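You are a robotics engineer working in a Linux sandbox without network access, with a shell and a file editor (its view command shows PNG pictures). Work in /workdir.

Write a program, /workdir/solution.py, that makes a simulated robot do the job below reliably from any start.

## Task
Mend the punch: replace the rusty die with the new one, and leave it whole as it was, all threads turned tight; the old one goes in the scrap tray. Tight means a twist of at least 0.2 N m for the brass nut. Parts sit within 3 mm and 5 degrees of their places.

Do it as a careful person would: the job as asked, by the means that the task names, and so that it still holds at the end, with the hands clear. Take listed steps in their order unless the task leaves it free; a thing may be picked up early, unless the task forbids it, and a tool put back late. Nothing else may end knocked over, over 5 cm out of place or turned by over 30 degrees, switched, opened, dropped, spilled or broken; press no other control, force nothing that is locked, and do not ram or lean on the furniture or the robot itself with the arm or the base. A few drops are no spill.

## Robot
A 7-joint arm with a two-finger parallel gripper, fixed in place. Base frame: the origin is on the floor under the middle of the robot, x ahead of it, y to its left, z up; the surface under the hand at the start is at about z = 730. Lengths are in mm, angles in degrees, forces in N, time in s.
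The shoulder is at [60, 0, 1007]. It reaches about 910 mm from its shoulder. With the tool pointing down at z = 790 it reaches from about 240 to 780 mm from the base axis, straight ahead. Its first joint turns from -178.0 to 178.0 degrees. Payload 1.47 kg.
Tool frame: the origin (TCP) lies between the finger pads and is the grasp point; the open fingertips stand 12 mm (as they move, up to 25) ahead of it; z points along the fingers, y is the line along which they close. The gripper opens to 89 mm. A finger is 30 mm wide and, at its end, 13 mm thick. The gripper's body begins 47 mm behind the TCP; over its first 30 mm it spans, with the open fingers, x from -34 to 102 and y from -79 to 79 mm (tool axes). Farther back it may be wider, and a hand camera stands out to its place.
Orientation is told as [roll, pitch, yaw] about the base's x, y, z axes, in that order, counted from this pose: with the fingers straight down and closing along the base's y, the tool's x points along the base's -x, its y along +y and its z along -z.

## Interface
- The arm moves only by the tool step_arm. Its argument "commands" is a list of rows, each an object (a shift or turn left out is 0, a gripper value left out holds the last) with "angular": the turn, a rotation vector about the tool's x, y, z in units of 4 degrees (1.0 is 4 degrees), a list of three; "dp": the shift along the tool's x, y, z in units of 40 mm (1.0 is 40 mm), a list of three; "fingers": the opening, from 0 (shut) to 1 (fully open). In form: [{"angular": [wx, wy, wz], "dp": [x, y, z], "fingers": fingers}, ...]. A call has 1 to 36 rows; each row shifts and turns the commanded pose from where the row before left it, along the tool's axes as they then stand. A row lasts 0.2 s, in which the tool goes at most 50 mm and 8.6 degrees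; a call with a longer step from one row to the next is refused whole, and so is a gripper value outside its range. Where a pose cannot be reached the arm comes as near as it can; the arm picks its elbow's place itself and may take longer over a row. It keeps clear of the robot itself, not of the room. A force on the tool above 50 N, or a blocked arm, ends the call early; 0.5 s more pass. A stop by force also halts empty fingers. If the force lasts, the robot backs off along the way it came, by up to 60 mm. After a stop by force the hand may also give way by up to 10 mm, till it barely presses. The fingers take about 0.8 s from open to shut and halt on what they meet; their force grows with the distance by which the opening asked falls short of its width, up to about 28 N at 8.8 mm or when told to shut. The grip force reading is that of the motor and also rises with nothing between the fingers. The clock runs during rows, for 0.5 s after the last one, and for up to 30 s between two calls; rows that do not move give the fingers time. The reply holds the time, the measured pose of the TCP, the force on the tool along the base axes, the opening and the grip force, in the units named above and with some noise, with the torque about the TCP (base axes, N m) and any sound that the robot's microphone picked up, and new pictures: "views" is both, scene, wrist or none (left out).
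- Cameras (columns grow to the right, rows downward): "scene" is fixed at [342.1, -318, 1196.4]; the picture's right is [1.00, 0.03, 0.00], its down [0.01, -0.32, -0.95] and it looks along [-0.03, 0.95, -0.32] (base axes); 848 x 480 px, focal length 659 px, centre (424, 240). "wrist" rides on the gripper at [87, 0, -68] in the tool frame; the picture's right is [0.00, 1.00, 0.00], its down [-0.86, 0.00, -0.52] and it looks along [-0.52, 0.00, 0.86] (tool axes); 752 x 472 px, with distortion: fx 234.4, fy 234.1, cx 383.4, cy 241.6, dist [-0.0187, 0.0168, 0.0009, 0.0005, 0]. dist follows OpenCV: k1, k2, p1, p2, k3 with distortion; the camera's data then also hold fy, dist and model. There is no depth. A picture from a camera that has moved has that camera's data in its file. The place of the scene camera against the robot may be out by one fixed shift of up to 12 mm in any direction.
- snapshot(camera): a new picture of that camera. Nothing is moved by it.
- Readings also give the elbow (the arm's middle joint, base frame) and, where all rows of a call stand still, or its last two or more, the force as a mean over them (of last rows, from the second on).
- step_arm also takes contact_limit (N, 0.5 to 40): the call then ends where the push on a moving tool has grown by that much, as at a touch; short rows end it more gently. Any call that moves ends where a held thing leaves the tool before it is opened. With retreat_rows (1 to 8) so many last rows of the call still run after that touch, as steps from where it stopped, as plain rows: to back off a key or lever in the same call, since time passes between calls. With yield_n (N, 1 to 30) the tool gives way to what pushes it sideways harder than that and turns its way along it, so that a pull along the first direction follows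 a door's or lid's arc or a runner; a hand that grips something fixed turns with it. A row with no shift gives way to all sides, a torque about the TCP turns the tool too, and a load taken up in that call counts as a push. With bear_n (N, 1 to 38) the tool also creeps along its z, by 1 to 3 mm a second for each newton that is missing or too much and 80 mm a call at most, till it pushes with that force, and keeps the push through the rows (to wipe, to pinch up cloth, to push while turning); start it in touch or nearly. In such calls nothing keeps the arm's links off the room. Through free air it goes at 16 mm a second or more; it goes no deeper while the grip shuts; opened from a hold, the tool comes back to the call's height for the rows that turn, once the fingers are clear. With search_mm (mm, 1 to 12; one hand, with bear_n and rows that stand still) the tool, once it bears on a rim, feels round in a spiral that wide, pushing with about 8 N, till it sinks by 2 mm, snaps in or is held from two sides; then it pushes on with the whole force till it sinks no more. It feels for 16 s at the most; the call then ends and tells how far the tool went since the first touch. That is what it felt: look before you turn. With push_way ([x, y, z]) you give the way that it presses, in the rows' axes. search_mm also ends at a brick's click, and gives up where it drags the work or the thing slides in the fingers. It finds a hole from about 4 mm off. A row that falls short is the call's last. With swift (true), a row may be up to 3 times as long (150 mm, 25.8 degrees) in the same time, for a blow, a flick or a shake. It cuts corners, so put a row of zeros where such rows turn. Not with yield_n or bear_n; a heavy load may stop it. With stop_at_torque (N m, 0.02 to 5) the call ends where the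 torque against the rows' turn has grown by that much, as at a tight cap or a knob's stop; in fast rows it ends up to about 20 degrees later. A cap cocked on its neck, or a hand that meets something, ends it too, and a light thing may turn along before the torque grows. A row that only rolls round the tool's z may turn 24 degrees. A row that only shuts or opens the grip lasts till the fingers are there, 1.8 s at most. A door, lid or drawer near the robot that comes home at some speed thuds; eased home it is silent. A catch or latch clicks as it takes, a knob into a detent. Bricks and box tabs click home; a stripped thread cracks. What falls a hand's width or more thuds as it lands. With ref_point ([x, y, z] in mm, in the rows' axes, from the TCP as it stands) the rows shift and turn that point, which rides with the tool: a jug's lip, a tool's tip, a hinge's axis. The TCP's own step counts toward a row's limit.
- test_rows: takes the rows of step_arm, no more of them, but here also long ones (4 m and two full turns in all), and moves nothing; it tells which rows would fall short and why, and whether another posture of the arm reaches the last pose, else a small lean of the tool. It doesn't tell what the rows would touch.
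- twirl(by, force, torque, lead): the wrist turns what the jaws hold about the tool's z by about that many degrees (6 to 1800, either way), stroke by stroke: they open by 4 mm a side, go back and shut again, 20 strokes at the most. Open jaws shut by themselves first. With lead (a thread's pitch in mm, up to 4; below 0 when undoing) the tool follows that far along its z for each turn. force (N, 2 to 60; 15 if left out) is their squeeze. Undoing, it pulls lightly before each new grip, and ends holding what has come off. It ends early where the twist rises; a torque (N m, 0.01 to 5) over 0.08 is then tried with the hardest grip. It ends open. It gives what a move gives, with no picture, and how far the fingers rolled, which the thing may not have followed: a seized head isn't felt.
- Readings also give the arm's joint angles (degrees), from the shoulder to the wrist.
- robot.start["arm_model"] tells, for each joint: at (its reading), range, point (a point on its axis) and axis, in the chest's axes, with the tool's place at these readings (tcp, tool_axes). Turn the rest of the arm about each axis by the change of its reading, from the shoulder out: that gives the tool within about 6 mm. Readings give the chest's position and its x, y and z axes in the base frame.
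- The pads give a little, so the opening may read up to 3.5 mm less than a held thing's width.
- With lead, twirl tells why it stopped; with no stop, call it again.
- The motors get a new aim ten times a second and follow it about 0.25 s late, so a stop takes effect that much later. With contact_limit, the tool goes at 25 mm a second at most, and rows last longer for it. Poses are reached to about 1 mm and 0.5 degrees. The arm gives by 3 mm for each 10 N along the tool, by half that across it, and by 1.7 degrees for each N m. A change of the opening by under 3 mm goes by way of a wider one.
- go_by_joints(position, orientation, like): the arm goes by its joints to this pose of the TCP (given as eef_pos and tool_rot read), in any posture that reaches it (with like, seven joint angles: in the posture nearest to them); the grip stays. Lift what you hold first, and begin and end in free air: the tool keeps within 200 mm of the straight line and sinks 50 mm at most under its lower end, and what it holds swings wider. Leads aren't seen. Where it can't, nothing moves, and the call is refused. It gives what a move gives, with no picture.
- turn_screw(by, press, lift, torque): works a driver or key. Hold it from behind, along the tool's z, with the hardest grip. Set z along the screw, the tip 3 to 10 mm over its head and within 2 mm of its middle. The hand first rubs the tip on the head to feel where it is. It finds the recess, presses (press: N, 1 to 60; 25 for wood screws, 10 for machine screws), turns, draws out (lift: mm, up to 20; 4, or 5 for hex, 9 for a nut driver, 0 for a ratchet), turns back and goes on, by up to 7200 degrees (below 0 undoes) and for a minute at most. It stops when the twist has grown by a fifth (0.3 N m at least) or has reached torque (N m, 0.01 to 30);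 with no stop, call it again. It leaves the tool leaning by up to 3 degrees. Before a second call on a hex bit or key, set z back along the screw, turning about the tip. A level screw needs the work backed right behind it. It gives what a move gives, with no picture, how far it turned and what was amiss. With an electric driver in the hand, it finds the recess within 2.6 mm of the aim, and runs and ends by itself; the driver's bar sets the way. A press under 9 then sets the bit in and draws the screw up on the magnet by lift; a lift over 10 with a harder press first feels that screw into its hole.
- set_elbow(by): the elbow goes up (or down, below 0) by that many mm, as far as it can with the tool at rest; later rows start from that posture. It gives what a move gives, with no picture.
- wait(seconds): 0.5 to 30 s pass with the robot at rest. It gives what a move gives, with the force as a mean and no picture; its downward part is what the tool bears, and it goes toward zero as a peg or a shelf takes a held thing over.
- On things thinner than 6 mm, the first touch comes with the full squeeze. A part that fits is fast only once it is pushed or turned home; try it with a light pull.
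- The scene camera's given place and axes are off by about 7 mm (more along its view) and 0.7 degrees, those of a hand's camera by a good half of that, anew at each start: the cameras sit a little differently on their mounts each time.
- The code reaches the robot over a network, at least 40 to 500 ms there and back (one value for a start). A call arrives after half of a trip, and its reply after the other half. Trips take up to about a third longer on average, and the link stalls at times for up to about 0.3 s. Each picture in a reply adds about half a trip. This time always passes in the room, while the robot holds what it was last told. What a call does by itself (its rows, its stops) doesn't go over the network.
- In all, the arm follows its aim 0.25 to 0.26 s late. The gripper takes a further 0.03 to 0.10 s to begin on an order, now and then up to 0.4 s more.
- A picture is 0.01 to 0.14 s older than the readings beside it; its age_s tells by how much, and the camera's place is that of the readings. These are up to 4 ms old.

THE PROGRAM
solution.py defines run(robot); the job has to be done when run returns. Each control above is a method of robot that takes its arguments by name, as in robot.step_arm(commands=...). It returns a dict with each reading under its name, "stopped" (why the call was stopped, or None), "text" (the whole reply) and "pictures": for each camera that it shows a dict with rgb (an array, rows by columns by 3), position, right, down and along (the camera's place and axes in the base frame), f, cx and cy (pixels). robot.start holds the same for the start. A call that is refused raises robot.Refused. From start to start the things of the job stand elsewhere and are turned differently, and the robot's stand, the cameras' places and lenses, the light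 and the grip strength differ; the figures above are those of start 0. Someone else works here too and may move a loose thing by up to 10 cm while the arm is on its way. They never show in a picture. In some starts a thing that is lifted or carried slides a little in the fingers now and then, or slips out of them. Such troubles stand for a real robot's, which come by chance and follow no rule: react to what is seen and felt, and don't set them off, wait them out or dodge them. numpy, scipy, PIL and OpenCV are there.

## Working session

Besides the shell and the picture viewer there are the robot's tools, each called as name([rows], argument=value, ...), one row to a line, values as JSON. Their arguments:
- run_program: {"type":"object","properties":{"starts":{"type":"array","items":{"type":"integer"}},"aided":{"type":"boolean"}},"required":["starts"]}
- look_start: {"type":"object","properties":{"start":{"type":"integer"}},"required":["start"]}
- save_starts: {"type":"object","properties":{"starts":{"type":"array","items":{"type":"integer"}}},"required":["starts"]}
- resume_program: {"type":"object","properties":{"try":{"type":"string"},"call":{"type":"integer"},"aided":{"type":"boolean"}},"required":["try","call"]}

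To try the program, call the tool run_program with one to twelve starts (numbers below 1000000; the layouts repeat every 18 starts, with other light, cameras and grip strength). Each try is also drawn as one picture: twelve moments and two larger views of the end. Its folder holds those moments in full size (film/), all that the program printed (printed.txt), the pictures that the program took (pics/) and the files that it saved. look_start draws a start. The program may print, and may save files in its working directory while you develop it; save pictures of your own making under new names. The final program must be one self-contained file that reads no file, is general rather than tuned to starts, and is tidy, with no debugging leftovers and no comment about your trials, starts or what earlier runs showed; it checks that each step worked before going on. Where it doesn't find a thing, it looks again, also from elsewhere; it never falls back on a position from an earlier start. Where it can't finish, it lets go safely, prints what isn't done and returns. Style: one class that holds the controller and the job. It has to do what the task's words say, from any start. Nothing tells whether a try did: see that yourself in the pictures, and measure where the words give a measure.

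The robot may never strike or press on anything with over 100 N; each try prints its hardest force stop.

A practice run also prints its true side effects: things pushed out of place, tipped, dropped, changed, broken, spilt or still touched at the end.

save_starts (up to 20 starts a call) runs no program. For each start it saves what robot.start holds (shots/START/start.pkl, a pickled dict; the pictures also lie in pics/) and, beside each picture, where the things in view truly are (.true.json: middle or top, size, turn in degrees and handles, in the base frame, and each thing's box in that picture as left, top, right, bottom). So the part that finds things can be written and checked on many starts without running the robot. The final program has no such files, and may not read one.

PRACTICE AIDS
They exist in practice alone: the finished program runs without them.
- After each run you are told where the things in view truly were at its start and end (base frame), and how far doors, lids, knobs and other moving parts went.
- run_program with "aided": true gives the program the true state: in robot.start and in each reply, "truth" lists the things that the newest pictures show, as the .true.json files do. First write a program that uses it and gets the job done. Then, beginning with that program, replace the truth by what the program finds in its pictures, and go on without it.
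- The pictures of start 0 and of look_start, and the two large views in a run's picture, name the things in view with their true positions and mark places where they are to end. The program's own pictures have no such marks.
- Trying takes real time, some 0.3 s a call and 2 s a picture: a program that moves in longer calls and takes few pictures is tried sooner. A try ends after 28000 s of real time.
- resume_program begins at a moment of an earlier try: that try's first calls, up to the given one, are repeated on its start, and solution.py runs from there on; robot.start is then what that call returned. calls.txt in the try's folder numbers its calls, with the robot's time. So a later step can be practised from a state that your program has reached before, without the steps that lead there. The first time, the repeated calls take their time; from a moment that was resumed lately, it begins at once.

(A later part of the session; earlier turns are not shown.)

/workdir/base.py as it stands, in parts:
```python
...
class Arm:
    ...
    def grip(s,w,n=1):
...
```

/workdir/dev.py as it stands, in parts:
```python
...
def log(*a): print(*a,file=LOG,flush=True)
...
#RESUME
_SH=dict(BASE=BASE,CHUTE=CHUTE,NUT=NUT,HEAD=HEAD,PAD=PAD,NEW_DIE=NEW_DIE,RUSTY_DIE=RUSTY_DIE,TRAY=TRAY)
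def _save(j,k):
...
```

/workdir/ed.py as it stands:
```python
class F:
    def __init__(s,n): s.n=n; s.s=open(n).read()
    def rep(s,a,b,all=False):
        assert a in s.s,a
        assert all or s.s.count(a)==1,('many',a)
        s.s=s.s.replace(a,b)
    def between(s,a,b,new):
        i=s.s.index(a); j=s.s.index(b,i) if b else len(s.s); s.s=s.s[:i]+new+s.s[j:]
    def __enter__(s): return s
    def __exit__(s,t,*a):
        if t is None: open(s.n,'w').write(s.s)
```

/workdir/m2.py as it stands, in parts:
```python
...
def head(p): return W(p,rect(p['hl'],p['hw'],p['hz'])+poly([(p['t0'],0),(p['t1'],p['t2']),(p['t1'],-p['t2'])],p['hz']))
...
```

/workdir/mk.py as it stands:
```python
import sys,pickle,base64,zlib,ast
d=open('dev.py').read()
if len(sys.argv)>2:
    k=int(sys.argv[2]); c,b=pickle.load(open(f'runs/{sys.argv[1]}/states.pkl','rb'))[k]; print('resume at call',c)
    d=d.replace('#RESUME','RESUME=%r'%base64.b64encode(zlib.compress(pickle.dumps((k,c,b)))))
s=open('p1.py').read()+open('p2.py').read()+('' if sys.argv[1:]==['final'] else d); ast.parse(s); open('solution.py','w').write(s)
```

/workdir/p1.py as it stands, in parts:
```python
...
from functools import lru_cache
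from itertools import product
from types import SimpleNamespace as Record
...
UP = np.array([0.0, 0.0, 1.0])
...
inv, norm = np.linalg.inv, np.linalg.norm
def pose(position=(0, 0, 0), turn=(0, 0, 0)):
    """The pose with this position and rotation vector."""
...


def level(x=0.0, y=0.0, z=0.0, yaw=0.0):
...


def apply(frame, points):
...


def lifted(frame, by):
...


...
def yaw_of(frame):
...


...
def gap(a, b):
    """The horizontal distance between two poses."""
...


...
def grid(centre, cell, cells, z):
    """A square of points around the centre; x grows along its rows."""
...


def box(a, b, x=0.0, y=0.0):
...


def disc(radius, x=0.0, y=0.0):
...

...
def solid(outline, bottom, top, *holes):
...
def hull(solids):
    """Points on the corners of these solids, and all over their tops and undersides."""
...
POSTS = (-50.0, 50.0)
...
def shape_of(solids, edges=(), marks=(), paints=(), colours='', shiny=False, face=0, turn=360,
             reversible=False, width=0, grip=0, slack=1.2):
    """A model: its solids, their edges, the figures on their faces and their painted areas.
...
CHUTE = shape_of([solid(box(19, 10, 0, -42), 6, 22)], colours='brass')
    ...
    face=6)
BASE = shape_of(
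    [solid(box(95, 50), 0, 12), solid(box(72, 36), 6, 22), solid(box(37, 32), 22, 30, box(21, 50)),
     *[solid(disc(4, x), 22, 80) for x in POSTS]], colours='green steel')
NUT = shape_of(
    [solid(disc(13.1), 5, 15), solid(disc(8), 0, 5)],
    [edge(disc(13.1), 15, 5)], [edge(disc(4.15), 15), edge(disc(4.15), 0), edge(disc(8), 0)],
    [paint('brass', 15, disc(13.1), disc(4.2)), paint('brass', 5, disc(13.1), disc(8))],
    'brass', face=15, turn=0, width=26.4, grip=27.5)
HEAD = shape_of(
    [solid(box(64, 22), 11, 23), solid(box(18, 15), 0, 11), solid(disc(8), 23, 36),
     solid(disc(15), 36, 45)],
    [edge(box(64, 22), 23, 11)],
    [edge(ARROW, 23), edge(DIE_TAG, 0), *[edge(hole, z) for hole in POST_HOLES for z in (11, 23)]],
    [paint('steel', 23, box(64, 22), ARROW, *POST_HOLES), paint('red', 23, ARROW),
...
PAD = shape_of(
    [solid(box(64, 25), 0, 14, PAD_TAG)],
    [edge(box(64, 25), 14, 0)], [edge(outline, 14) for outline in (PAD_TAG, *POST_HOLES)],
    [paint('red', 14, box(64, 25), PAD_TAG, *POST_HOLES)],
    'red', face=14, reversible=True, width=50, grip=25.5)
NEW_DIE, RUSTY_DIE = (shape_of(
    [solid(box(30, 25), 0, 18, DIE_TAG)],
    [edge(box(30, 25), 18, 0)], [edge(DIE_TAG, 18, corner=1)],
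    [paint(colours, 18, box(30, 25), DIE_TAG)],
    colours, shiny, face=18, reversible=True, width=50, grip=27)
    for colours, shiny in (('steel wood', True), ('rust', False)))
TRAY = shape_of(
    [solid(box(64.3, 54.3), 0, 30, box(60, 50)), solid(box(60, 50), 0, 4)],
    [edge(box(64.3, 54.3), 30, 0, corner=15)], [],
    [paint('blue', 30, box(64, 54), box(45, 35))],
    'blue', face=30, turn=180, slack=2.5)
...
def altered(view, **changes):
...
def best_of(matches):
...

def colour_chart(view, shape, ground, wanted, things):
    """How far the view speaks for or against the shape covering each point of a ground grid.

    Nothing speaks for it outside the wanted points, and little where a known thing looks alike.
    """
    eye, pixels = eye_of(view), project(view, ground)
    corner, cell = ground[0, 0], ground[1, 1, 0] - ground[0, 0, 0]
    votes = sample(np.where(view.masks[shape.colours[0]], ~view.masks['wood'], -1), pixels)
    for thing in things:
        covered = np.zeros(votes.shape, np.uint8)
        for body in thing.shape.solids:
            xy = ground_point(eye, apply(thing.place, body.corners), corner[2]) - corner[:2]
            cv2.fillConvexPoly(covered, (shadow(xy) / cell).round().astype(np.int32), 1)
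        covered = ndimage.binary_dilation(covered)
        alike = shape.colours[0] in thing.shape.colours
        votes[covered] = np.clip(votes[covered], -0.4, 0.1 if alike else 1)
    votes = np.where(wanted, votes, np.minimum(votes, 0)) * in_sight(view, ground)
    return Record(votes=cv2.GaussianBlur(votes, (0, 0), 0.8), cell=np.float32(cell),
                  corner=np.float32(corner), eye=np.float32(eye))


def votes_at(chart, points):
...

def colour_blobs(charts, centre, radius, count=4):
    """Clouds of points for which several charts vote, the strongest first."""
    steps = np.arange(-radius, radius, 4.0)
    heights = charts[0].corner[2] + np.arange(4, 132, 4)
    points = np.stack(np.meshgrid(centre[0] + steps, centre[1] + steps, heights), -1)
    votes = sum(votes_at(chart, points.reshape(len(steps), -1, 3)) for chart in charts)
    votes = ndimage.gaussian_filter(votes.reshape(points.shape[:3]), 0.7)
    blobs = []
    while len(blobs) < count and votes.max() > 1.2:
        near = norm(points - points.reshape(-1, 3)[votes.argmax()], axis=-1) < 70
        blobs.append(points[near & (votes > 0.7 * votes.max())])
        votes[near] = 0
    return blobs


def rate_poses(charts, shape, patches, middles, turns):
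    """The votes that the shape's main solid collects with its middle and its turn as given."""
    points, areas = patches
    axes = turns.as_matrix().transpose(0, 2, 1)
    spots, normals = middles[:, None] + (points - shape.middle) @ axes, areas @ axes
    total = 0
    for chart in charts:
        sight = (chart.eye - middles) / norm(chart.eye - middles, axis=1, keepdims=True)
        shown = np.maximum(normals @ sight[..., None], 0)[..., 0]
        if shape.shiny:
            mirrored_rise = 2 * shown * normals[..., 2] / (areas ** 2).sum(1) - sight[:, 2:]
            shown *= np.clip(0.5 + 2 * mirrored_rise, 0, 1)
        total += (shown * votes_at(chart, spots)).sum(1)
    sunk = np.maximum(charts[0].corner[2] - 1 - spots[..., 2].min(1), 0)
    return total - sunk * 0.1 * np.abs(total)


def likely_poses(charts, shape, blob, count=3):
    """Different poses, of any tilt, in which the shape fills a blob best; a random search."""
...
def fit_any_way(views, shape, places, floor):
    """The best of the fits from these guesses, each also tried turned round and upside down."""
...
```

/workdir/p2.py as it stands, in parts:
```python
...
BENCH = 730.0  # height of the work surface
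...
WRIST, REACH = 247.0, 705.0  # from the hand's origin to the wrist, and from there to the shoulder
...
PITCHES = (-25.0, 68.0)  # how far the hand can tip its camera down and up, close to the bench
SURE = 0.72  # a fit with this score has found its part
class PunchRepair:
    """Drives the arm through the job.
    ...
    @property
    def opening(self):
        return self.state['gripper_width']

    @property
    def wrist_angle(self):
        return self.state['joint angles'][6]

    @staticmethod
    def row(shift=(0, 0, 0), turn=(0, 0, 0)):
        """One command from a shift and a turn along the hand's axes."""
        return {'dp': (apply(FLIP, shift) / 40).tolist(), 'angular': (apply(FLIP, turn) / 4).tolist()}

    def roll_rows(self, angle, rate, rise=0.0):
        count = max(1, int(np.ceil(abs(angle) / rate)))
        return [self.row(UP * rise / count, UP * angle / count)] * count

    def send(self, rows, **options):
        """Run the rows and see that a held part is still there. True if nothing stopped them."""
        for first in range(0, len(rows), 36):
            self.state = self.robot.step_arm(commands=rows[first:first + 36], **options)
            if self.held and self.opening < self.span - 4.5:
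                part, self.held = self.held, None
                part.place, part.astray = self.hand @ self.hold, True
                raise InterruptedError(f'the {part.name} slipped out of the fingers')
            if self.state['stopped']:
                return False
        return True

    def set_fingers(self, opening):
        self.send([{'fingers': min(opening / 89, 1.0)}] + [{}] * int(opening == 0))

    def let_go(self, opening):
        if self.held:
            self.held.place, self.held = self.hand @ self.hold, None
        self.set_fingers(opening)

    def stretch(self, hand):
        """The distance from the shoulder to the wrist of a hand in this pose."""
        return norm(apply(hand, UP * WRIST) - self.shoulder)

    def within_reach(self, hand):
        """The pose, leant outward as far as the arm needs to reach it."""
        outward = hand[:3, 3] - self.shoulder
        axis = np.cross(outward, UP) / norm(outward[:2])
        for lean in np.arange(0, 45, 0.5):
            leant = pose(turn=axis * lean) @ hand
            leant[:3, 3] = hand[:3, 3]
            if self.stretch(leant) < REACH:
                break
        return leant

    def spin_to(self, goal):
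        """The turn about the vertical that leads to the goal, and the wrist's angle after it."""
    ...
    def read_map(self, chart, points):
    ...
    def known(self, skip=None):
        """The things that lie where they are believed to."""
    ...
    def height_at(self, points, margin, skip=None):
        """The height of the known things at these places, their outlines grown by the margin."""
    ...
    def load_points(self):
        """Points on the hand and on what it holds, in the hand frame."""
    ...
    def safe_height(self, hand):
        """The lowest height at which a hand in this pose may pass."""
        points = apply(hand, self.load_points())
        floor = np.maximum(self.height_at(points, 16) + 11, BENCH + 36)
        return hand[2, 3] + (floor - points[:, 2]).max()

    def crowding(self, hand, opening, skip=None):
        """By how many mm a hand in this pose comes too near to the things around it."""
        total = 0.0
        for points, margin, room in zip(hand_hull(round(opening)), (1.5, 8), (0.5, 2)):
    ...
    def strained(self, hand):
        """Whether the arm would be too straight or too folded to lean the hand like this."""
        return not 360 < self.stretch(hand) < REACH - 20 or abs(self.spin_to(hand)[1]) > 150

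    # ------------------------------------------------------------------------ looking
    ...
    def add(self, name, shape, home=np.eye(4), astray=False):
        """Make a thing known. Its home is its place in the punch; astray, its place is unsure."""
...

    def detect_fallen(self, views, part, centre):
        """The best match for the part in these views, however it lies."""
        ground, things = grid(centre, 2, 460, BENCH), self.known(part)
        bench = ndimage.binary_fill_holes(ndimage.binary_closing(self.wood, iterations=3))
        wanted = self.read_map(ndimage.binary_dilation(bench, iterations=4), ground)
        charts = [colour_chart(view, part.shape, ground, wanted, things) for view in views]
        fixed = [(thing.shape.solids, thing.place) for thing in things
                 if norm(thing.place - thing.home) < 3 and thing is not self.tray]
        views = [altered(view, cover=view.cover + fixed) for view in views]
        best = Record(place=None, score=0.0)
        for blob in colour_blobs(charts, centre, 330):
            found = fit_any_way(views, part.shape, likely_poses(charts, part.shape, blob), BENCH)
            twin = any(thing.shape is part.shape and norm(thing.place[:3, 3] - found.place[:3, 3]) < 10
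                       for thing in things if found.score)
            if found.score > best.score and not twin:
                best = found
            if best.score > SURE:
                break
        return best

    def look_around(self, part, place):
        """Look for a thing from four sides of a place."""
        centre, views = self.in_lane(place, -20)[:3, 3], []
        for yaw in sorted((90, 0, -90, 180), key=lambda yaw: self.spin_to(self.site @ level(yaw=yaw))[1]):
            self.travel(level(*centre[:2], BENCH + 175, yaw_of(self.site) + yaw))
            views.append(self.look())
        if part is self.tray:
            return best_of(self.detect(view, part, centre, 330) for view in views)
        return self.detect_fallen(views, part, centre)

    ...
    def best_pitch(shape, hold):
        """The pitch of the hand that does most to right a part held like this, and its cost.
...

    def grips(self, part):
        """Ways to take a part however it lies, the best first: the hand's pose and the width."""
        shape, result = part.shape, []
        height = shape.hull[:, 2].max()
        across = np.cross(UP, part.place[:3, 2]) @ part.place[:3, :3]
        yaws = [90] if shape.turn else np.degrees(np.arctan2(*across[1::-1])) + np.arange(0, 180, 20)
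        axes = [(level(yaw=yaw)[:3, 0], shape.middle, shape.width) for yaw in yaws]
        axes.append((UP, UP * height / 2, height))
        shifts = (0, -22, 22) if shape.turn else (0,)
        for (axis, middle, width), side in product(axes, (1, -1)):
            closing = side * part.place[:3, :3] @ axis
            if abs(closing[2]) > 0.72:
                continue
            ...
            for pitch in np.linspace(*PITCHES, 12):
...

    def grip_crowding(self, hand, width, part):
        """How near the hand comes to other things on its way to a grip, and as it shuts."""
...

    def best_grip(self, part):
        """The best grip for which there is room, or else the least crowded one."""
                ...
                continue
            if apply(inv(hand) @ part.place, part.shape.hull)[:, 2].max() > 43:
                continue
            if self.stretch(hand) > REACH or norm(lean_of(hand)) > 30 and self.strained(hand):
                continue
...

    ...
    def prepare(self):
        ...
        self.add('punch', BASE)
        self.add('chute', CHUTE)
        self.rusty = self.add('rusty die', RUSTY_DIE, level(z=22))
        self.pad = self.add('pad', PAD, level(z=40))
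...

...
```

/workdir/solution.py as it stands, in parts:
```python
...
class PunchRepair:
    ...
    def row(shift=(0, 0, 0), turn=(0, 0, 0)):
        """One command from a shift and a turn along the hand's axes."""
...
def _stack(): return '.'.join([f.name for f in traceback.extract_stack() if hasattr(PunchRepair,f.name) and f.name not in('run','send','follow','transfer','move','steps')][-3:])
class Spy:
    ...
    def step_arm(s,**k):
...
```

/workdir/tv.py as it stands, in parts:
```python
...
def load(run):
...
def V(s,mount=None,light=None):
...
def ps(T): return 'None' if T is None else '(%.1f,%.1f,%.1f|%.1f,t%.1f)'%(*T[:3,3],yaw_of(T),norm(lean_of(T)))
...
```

View /workdir/v/o.png

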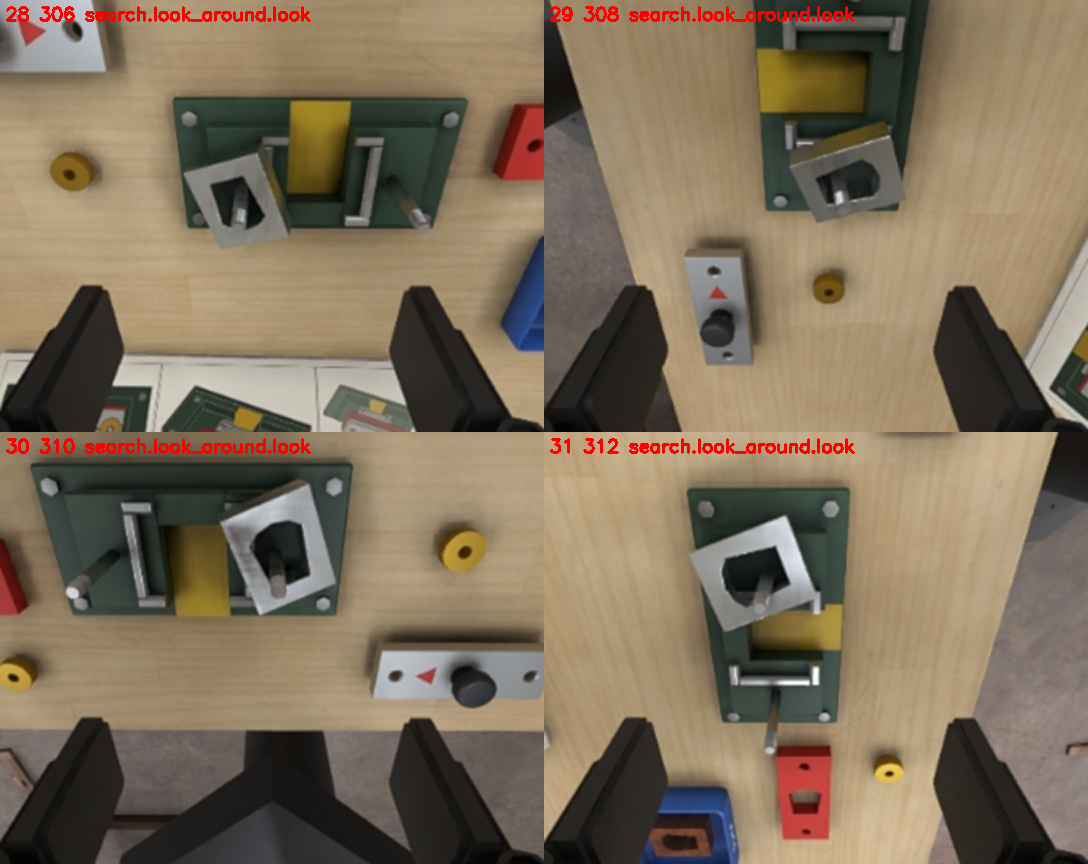

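```bash
cd /workdir && cat > /tmp/e.py <<'EOF'
from ed import F
with F('p1.py') as f:
    f.between("BASE = shape_of(","NUT = shape_of(",'''BASE = shape_of([solid(box(95, 50), 0, 12), solid(box(72, 36), 6, 22)], colours='green')
GUIDES = shape_of(
    [*[solid(disc(4, x), 22, 80) for x in POSTS], *[solid(box(3, 32, x), 22, 30) for x in (-34, 34)],
     *[solid(box(8, 3, x, y), 22, 30) for x in (-29, 29) for y in (-29, 29)]], colours='steel')
''')
    f.between("def colour_blobs(","def rate_poses(",'''def colour_blobs(charts, centre, radius, wanted):
    """Clouds of wanted points for which several charts vote, the strongest first."""
    steps = np.arange(-radius, radius, 4.0)
    heights = charts[0].corner[2] + np.arange(4, 132, 4)
    points = np.stack(np.meshgrid(centre[0] + steps, centre[1] + steps, heights), -1)
    votes = sum(votes_at(chart, points.reshape(len(steps), -1, 3)) for chart in charts)
    votes = ndimage.gaussian_filter(votes.reshape(points.shape[:3]), 0.7) * wanted(points[:, :, :1])
    blobs = []
    while len(blobs) < 4 and votes.max() > 1.2:
        near = norm(points - points.reshape(-1, 3)[votes.argmax()], axis=-1) < 70
        blobs.append(points[near & (votes > 0.7 * votes.max())])
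        votes[near] = 0
    return blobs


''')
    f.rep('''def colour_chart(view, shape, ground, wanted, things):
    """How far the view speaks for or against the shape covering each point of a ground grid.

    Nothing speaks for it outside the wanted points, and little where a known thing looks alike.
''','''def colour_chart(view, shape, ground, bench, things):
    """How far the view speaks for or against the shape covering each point of a ground grid.

    Nothing speaks for it off the bench, and little where a known thing looks alike.
''')
    f.rep("np.where(wanted, votes, np.minimum(votes, 0))","np.where(bench, votes, np.minimum(votes, 0))")
with F('p2.py') as f:
    f.rep("        self.add('chute', CHUTE)\n","        self.add('guides', GUIDES)\n        self.add('chute', CHUTE)\n")
    f.between("    def detect_fallen(","    def look_around(",'''    def detect_fallen(self, views, part, centre):
        """The best match for the part in these views, however it lies."""
        ground, things = grid(centre, 2, 460, BENCH), self.known(part)
        bench = ndimage.binary_fill_holes(ndimage.binary_closing(self.wood, iterations=3))
        bench = self.read_map(ndimage.binary_dilation(bench, iterations=4), ground)
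        charts = [colour_chart(view, part.shape, ground, bench, things) for view in views]
        blobs = colour_blobs(charts, centre, 330, lambda at: self.read_map(self.clutter, at) < BENCH + 99)
        fixed = [(thing.shape.solids, thing.place) for thing in things
                 if norm(thing.place - thing.home) < 3]
        views = [altered(view, cover=view.cover + fixed) for view in views]
        twins = [thing.place[:3, 3] for thing in things if thing.shape is part.shape]
        matches = []
        for guesses in chain((likely_poses(charts, part.shape, blob) for blob in blobs), [[part.home]]):
            found = fit_any_way(views, part.shape, guesses, BENCH)
            if all(norm(twin - found.place[:3, 3]) > 10 for twin in twins):
                matches.append(found)
                if found.score > SURE:
                    break
        return best_of(matches)

''')
    f.rep('''        """Whether the arm would be too straight or too folded to lean the hand like this."""
        return not 360 < self.stretch(hand) < REACH - 20 or abs(self.spin_to(hand)[1]) > 150
''','''        """Whether the arm would be too straight or too folded, or its wrist, to lean like this."""
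        inward = (self.shoulder - hand[:3, 3])[:2]
        return (not 360 < self.stretch(hand) < REACH - 20 or abs(self.spin_to(hand)[1]) > 150
                or hand[:2, 2] @ inward > 0.45 * norm(inward))
''')
    f.rep('''        """The lowest height at which a hand in this pose may pass."""
        points = apply(hand, self.load_points())
        floor = np.maximum(self.height_at(points, 16) + 11, BENCH + 36)
''','''        """The lowest height at which a hand in this pose may pass.

        It also clears the tallest thing that lies loose, for that may have been moved.
        """
        points = apply(hand, self.load_points())
        head_is_off = self.head is not self.held and gap(self.head.place, self.punch) > 10
        floor = np.maximum(self.height_at(points, 16) + 11, BENCH + (52 if head_is_off else 36))
''')
    f.between("    def grips(","    def grip_crowding(",'''    @staticmethod
    def pinches(part):
        """The lines along which fingers can close on a part: direction, middle, width and cost."""
        shape, height = part.shape, part.shape.hull[:, 2].max()
        across = np.cross(UP, part.place[:3, 2]) @ part.place[:3, :3]
        lines = [(UP, UP * height / 2, height, 0)]
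        for body, cost in zip(shape.solids[::3], (0, 25)):  # the main solid, and a knob
            yaws = (0, 90)
            if len(body.outline) > 4:
                yaws = np.degrees(np.arctan2(across[1], across[0])) + np.arange(0, 180, 20)
            for axis in (level(yaw=yaw)[:3, 0] for yaw in yaws):
                lines.append((axis, body.corners.mean(0), np.ptp(body.corners @ axis), cost))
        shifts = (0, -0.3, 0.3) if shape.turn else (0,)
        return [(side * axis, middle + shift * shape.hull[:, 0].max() * np.array([1, 0, 0]), width,
                 cost + 60 * abs(shift))
                for (axis, middle, width, cost), side, shift in product(lines, (1, -1), shifts)
                if width < 70 and not (shift and (cost or axis[0] > 0.5))]

    def grips(self, part):
        """Ways to take a part however it lies, the best first: the hand's pose and the width."""
        result = []
        for axis, middle, width, extra in self.pinches(part):
            closing, middle = part.place[:3, :3] @ axis, apply(part.place, middle)
            if abs(closing[2]) > 0.72:
                continue
            frame = (level(*middle, np.degrees(np.arctan2(-closing[0], closing[1])))
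                     @ pose(turn=(np.degrees(np.arcsin(closing[2])), 0, 0)))
            for pitch in np.linspace(*PITCHES, 12):
                hand = frame @ pose(turn=(0, pitch, 0))
                cost, final = self.best_pitch(part.shape, inv(hand) @ part.place)
                cost += extra + abs(pitch) / 6 + abs(final) / 10 + 20 * abs(closing[2])
                for x, depth in product((0, -4, 4, -8, 8), (12, 16, 19, 21, 23, 25)):
                    result.append((cost + 1.5 * abs(x) + (depth - 12) ** 2 / 6,
                                   hand @ level(x, 0, depth), width))
        return [grip[1:] for grip in sorted(result, key=lambda grip: grip[0])]

''')
    f.rep('''            if apply(inv(hand) @ part.place, part.shape.hull)[:, 2].max() > 43:
                continue
''','''            x, y, z = apply(inv(hand) @ part.place, part.shape.hull).T
            if z.max() > 43 or np.any((abs(x) < 16) & (abs(y) > width / 2 + 1.5) & (z > -25)):
                continue  # the part itself is in the way of the palm or the fingers
''')
with F('p1.py') as f:
    f.rep("from itertools import product","from itertools import chain, product")
with F('dev.py') as f:
    f.rep("_SH=dict(BASE=BASE,","_SH=dict(BASE=BASE,GUIDES=GUIDES,")
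EOF
PYTHONPATH=. python /tmp/e.py && python mk.py && cat > t17.py <<'EOF'
# replay look_around detections from logged runs
import time,re,sys
from tv import *
exec(open('p2.py').read())
SH=dict(BASE=BASE,GUIDES=GUIDES,CHUTE=CHUTE,NUT=NUT,HEAD=HEAD,PAD=PAD,NEW_DIE=NEW_DIE,RUSTY_DIE=RUSTY_DIE,TRAY=TRAY)
def job(run,call):
    st=pickle.load(open(f'runs/{run}/states.pkl','rb')); k=max(k for k in st if st[k][0]<=call)
    j=PunchRepair.__new__(PunchRepair); j.__dict__.update(pickle.loads(st[k][1]))
    for t in j.things: t.shape=SH[t.key]
    if not any(t.key=='GUIDES' for t in j.things): j.add('guides',GUIDES)
    return j,k
def cases(run):
    pics=[];n=0
    for l in open(f'runs/{run}/log.txt'):
        if l[0]=='#': n=int(l.split()[0][1:])
        if l.startswith('  PIC'): pics.append(int(l.split()[1]))
        if '> look_around' in l: yield n,pics[-4:],l.split("'")[1],l.strip()[15:]
if __name__=='__main__':
  for run in sys.argv[1:]:
    S=load(run)
    for n,idx,name,old in cases(run):
        j,k=job(run,n); part=[t for t in j.things if t.name==name]
        part=part[1] if name=='nut' and k in(2,10) else part[0]
        part.astray=True; views=[V(S[i]) for i in idx]; t=time.time()
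        f=j.detect_fallen(views,part,views[0].hand[:3,3])
        print(run[4:],n,old,'->',ps(None if f.place is None else inv(j.punch)@f.place),'%.2f'%f.score,'%.0fs'%(time.time()-t),flush=True)
EOF
(OMP_NUM_THREADS=1 python t17.py 039_start0 039_start9 039_start1 > o1.txt 2>&1 &) ; OMP_NUM_THREADS=1 python t17.py 039_start5 039_start6 > o2.txt 2>&1; sleep 20; cat o1.txt o2.txt
```

```text
start0 133 'nut', '(-90.8,-100.4,-0.6|159.1,t0.7)', 0.94) -> (-90.9,-100.8,-0.6|-136.9,t0.7) 0.94 3s
start0 270 'rusty die', '(-200.7,-8.6,12.9|139.5,t0.5)', 0.86) -> (-200.7,-8.6,12.9|139.5,t0.5) 0.86 4s
start0 312 'new die', '(130.4,208.5,33.0|-0.9,t144.4)', 0.39) -> (49.4,7.4,25.5|110.3,t11.1) 0.95 3s
start0 322 'new die', '(-98.7,226.2,10.9|82.1,t20.3)', 0.43) -> (56.1,10.3,20.0|-67.1,t48.9) 0.56 15s
start0 333 'new die', '(165.9,208.2,33.0|-1.3,t143.8)', 0.55) -> (51.3,9.7,25.2|171.6,t11.7) 0.94 3s
start0 342 'new die', '(-89.7,219.4,33.7|99.7,t144.6)', 0.39) -> (43.3,-12.7,26.8|-105.0,t11.1) 0.95 3s
start9 257 'head', '(-35.3,-163.6,28.7|-4.6,t109.9)', 0.06) -> (-0.3,-0.1,42.5|0.2,t0.9) 0.92 6s
start9 267 'head', '(0.9,1.0,42.5|-0.1,t0.6)', 0.88) -> (1.0,1.0,42.5|-0.1,t0.6) 0.88 9s
start9 276 'head', '(-41.2,-163.3,27.1|-7.7,t101.2)', 0.07) -> (-0.1,0.6,42.4|-0.0,t0.8) 0.93 8s
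start9 285 'head', '(-0.6,-0.1,42.1|-0.2,t0.8)', 0.92) -> (-0.6,-0.1,42.1|-0.2,t0.8) 0.92 7s
start9 298 'head', 'None', 0.0) -> (-0.2,0.4,42.6|0.0,t1.3) 0.93 8s
start9 311 'head', 'None', 0.0) -> (-0.2,0.3,42.3|-0.1,t0.9) 0.91 8s
start1 204 'nut', '(2.5,-44.5,31.0|-82.3,t128.1)', 0.22) -> (3.9,-44.6,29.4|8.9,t131.5) 0.22 3s
start1 214 'nut', 'None', 0.0) -> (44.2,-0.0,69.5|0.0,t8.3) 0.00 1s
start1 223 'nut', 'None', 0.0) -> (49.4,-1.4,67.5|-0.0,t5.8) 0.00 1s
start1 233 'nut', 'None', 0.0) -> (52.4,-0.5,65.5|0.0,t4.8) 0.00 1s
start5 205 'nut', '(197.2,-13.7,14.2|-177.6,t178.9)', 0.77) -> (197.2,-13.7,14.2|-170.6,t179.1) 0.78 3s
start5 214 'nut', '(197.1,-14.0,14.0|-113.8,t179.9)', 0.75) -> (197.0,-13.9,14.1|-20.7,t179.1) 0.75 3s
start5 241 'nut', '(208.1,-31.0,13.3|-112.3,t89.7)', 0.67) -> (208.1,-31.0,13.4|10.4,t89.8) 0.67 3s
start5 266 'nut', '(211.7,-42.9,13.0|-12.6,t89.6)', 0.75) -> (211.7,-43.0,13.1|-123.1,t89.5) 0.75 2s
start5 296 'nut', '(228.3,-30.3,-0.6|-99.7,t2.3)', 0.89) -> (228.1,-30.9,-0.5|87.6,t1.9) 0.90 3s
start5 338 'head', '(-74.4,235.9,29.0|176.9,t103.1)', 0.16) -> (-0.2,0.2,42.7|0.0,t0.7) 0.93 6s
start5 348 'head', '(0.6,0.3,42.2|-0.0,t0.1)', 0.89) -> (0.6,0.3,42.2|-0.0,t0.1) 0.89 9s
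start5 357 'head', '(-55.5,223.0,40.8|-174.1,t111.5)', 0.18) -> (-0.1,0.1,42.7|0.1,t0.9) 0.91 8s
start5 366 'head', '(-0.3,-0.0,42.4|-0.2,t0.3)', 0.92) -> (-0.4,-0.0,42.4|-0.2,t0.3) 0.92 9s
start5 375 'head', '(-72.2,219.7,42.8|167.9,t107.8)', 0.21) -> (0.2,0.4,42.8|-0.3,t1.0) 0.92 6s
start5 385 'head', '(-75.5,241.7,31.9|-178.2,t114.1)', 0.23) -> (0.1,0.6,42.7|-0.2,t1.0) 0.92 6s
start6 129 'nut', '(-123.8,-47.6,0.1|48.4,t1.6)', 0.92) -> (-123.3,-46.9,-0.1|133.5,t1.9) 0.93 3s
start6 231 'nut', '(48.6,-88.1,0.0|127.1,t0.7)', 0.92) -> (48.8,-88.2,0.0|-44.2,t1.5) 0.93 3s
start6 299 'rusty die', '(9.2,5.9,26.2|-3.4,t7.5)', 0.92) -> (9.2,5.9,26.2|-3.4,t7.5) 0.92 3s
start6 326 'rusty die', '(332.5,-61.1,-0.7|-29.6,t0.4)', 0.97) -> (332.5,-61.1,-0.7|-29.6,t0.4) 0.97 3s
start6 393 'pad', '(359.6,-11.8,-0.7|-89.9,t0.1)', 0.89) -> (359.6,-11.8,-0.7|-89.9,t0.1) 0.89 5s
start6 416 'pad', '(155.0,-44.3,16.7|-70.2,t14.8)', 0.9) -> (155.0,-44.3,16.7|-70.2,t14.8) 0.90 5s
start6 446 'pad', '(361.0,-36.7,-0.6|-89.9,t0.6)', 0.88) -> (361.0,-36.7,-0.6|-89.9,t0.6) 0.88 4s
start6 590 'nut', '(30.0,-64.3,14.7|125.9,t178.7)', 0.78) -> (30.0,-64.3,14.7|149.6,t178.7) 0.78 2s
start6 620 'nut', '(169.2,-72.9,-0.0|-19.3,t1.9)', 0.95) -> (169.5,-72.8,-0.1|78.3,t1.1) 0.95 3s
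```

```bash
cd /workdir && cat > t18.py <<'EOF'
from t17 import *
j,k=job('039_start13',570)
j.state={'eef_pos':apply(j.punch,[-263,-20,175]),'tool_rot':[0,0,yaw_of(j.punch)+180],'joint angles':[0]*6+[123],'gripper_width':89}
def show(part,T):
    old=part.place; part.place=j.punch@T; t=time.time()
    try:
        h,w=j.best_grip(part); print(part.name,ps(T),'->',ps(inv(j.punch)@h),round(w,1),'hold',ps(inv(h)@part.place),np.round(j.best_pitch(part.shape,inv(h)@part.place),1),'crowd %.1f'%j.grip_crowding(h,w,part),'%.1fs'%(time.time()-t),len(j.grips(part)))
    except RuntimeError as e: print(part.name,ps(T),e)
    part.place=old
def lying(part,x,y,yaw,turn):
    T=level(x,y,0,yaw)@pose(turn=turn); return lifted(T,-apply(T,part.shape.hull)[:,2].min())
show(j.head,level(-263.4,32.5,0,0))
j.head.place=j.punch@level(200,-90,0,0)
show(j.die,level(-250,30,0,0)); show(j.die,level(-250,24,0,90)); show(j.pad,level(-250,30,0,0))
for yaw in (0,45,90,135):
    show(j.die,lying(j.die,-170,-20,yaw,(90,0,0))); show(j.die,lying(j.die,-170,-20,yaw,(0,90,0)))
for yaw in (0,90,180):
    show(j.head,lying(j.head,-190,-40,yaw,(90,0,0))); show(j.head,lying(j.head,-190,-40,yaw,(0,155,0)));show(j.pad,lying(j.pad,-190,-40,yaw,(90,0,0)))
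EOF
OMP_NUM_THREADS=1 python t18.py
```

```text
head (-263.4,32.5,0.0|0.0,t0.0) -> (-263.4,32.4,52.5|-90.0,t0.4) 30.0 hold (0.3,0.0,-52.5|90.0,t0.4) [0.  0.4] crowd 0.0 9.7s 8640
new die (-250.0,30.0,0.0|0.0,t0.0) -> (-250.0,29.9,25.0|-90.0,t0.4) 60.0 hold (0.1,0.0,-25.0|90.0,t0.4) [0.  0.4] crowd 0.0 0.3s 2880
new die (-250.0,24.0,0.0|90.0,t0.0) -> (-250.0,24.1,25.0|90.0,t0.4) 50.0 hold (0.1,0.0,-25.0|0.0,t0.4) [0.  0.4] crowd 0.0 0.4s 2880
pad (-250.0,30.0,0.0|0.0,t0.0) -> (-257.8,30.0,32.1|-0.0,t0.4) 50.0 hold (8.0,0.0,-32.0|0.0,t0.4) [0.  0.4] crowd 41.0 28.4s 2160
new die (-170.0,-20.0,25.0|0.0,t90.0) -> (-170.0,-34.1,35.9|90.0,t25.0) 60.0 hold (8.2,-0.0,-15.8|-90.0,t65.0) [ 0. 65.] crowd 0.0 0.1s 2880
new die (-170.0,-20.0,30.0|0.0,t90.0) -> (-166.1,-20.0,40.9|0.0,t25.0) 50.0 hold (-8.2,0.0,-8.2|0.0,t115.0) [ 0. 65.] crowd 0.0 0.2s 4320
new die (-170.0,-20.0,25.0|45.0,t90.0) -> (-167.2,-22.8,35.9|-45.0,t25.0) 60.0 hold (-8.2,-0.0,-8.2|90.0,t115.0) [ 0. 65.] crowd 0.0 0.1s 2880
new die (-170.0,-20.0,30.0|45.0,t90.0) -> (-167.2,-17.2,40.9|45.0,t25.0) 50.0 hold (-8.2,0.0,-8.2|0.0,t115.0) [ 0. 65.] crowd 0.0 0.2s 4320
new die (-170.0,-20.0,25.0|90.0,t90.0) -> (-166.1,-20.0,35.9|-0.0,t25.0) 60.0 hold (-8.2,0.0,-8.2|90.0,t115.0) [ 0. 65.] crowd 0.0 0.2s 2880
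new die (-170.0,-20.0,30.0|90.0,t90.0) -> (-170.0,-5.9,40.9|-90.0,t25.0) 50.0 hold (8.2,0.0,-15.8|-180.0,t65.0) [ 0. 65.] crowd 0.0 0.2s 4320
new die (-170.0,-20.0,25.0|135.0,t90.0) -> (-167.2,-17.2,35.9|45.0,t25.0) 60.0 hold (-8.2,0.0,-8.2|90.0,t115.0) [ 0. 65.] crowd 0.0 0.2s 2880
new die (-170.0,-20.0,30.0|135.0,t90.0) -> (-179.9,-10.1,40.9|-45.0,t25.0) 50.0 hold (8.2,-0.0,-15.8|-180.0,t65.0) [ 0. 65.] crowd 0.0 0.1s 4320
head (-190.0,-40.0,22.0|0.0,t90.0) -> (-190.0,-87.3,36.5|90.0,t25.0) 30.0 hold (36.7,-0.0,-33.1|-90.0,t65.0) [ 0. 65.] crowd 0.0 0.2s 5760
head (-190.0,-40.0,47.9|0.0,t155.0) -> (-182.9,-40.0,44.5|-180.0,t0.4) 44.0 hold (7.1,-0.0,3.5|180.0,t155.4) [30.  65.4] crowd 0.0 0.2s 8640
pad (-190.0,-40.0,25.0|0.0,t90.0) -> (-195.1,-47.0,35.9|0.0,t25.0) 14.0 hold (0.0,7.0,-12.0|-25.0,t90.0) [30. 65.] crowd 0.0 0.1s 2160
head (-190.0,-40.0,22.0|90.0,t90.0) -> (-167.5,-34.9,32.9|-90.0,t25.0) 45.0 hold (-0.0,-22.5,-12.0|-155.0,t90.0) [30. 65.] crowd 0.0 0.2s 5760
head (-190.0,-40.0,47.9|90.0,t155.0) -> (-190.0,-32.9,44.5|-90.0,t0.4) 44.0 hold (7.1,0.0,3.5|180.0,t155.4) [30.  65.4] crowd 0.0 0.2s 8640
pad (-190.0,-40.0,25.0|90.0,t90.0) -> (-183.0,-34.9,35.9|-90.0,t25.0) 14.0 hold (-0.0,-7.0,-12.0|-155.0,t90.0) [30. 65.] crowd 0.0 0.1s 2160
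head (-190.0,-40.0,22.0|180.0,t90.0) -> (-190.0,7.3,36.5|-90.0,t25.0) 30.0 hold (36.7,0.0,-33.1|-90.0,t65.0) [ 0. 65.] crowd 0.0 0.2s 5760
head (-190.0,-40.0,47.9|180.0,t155.0) -> (-197.1,-40.0,44.5|0.0,t0.4) 44.0 hold (7.1,0.0,3.5|-180.0,t155.4) [30.  65.4] crowd 0.0 0.2s 8640
pad (-190.0,-40.0,25.0|180.0,t90.0) -> (-195.1,-33.0,35.9|-0.0,t25.0) 14.0 hold (0.0,-7.0,-12.0|-155.0,t90.0) [30. 65.] crowd 0.0 0.1s 2160
```

```bash
cd /workdir && cat > exp_drop.py <<'EOF'


# ======== practice only: let go of the carried part now and then, to exercise the recovery ========
_rng=np.random.default_rng(); _DROPS={'n':0}; _send=PunchRepair.send
def _dropping(self,rows,**o):
    st=_stack(); moving=self.held and len(rows)>5 and ('travel' in st or 'lift_clear' in st) and 'lay_down' not in st and 'swing' not in st
    if moving and _DROPS['n']<6 and _DROPS.get(self.held.name,0)<(1 if self.held.name=='nut' else 2) and _rng.random()<(0.15 if self.held.name=='nut' else 0.35):
        _DROPS['n']+=1; _DROPS[self.held.name]=_DROPS.get(self.held.name,0)+1
        k=int(_rng.integers(1,min(len(rows),33))) if 'travel' in st else len(rows)-1; log('  > INJECT',self.held.name,k,len(rows))
        rows=rows[:k]+[dict(r,fingers=min((self.opening+12)/89,1)) for r in rows[k:k+2]]
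        self.state=self.robot.step_arm(commands=rows)
        self.state=self.robot.step_arm(commands=[self.row(self.hand[2,:3]*20)]*2)
        return _send(self,[{'fingers':0}])
    return _send(self,rows,**o)
PunchRepair.send=_dropping
_steps=PunchRepair.steps
PunchRepair.steps=lambda self:_steps(self)[:9]
EOF
python mk.py && cat exp_drop.py >> solution.py; rm -f runs/0[0-2][0-8]*/shots.pkl
```

```text
(no output)
```

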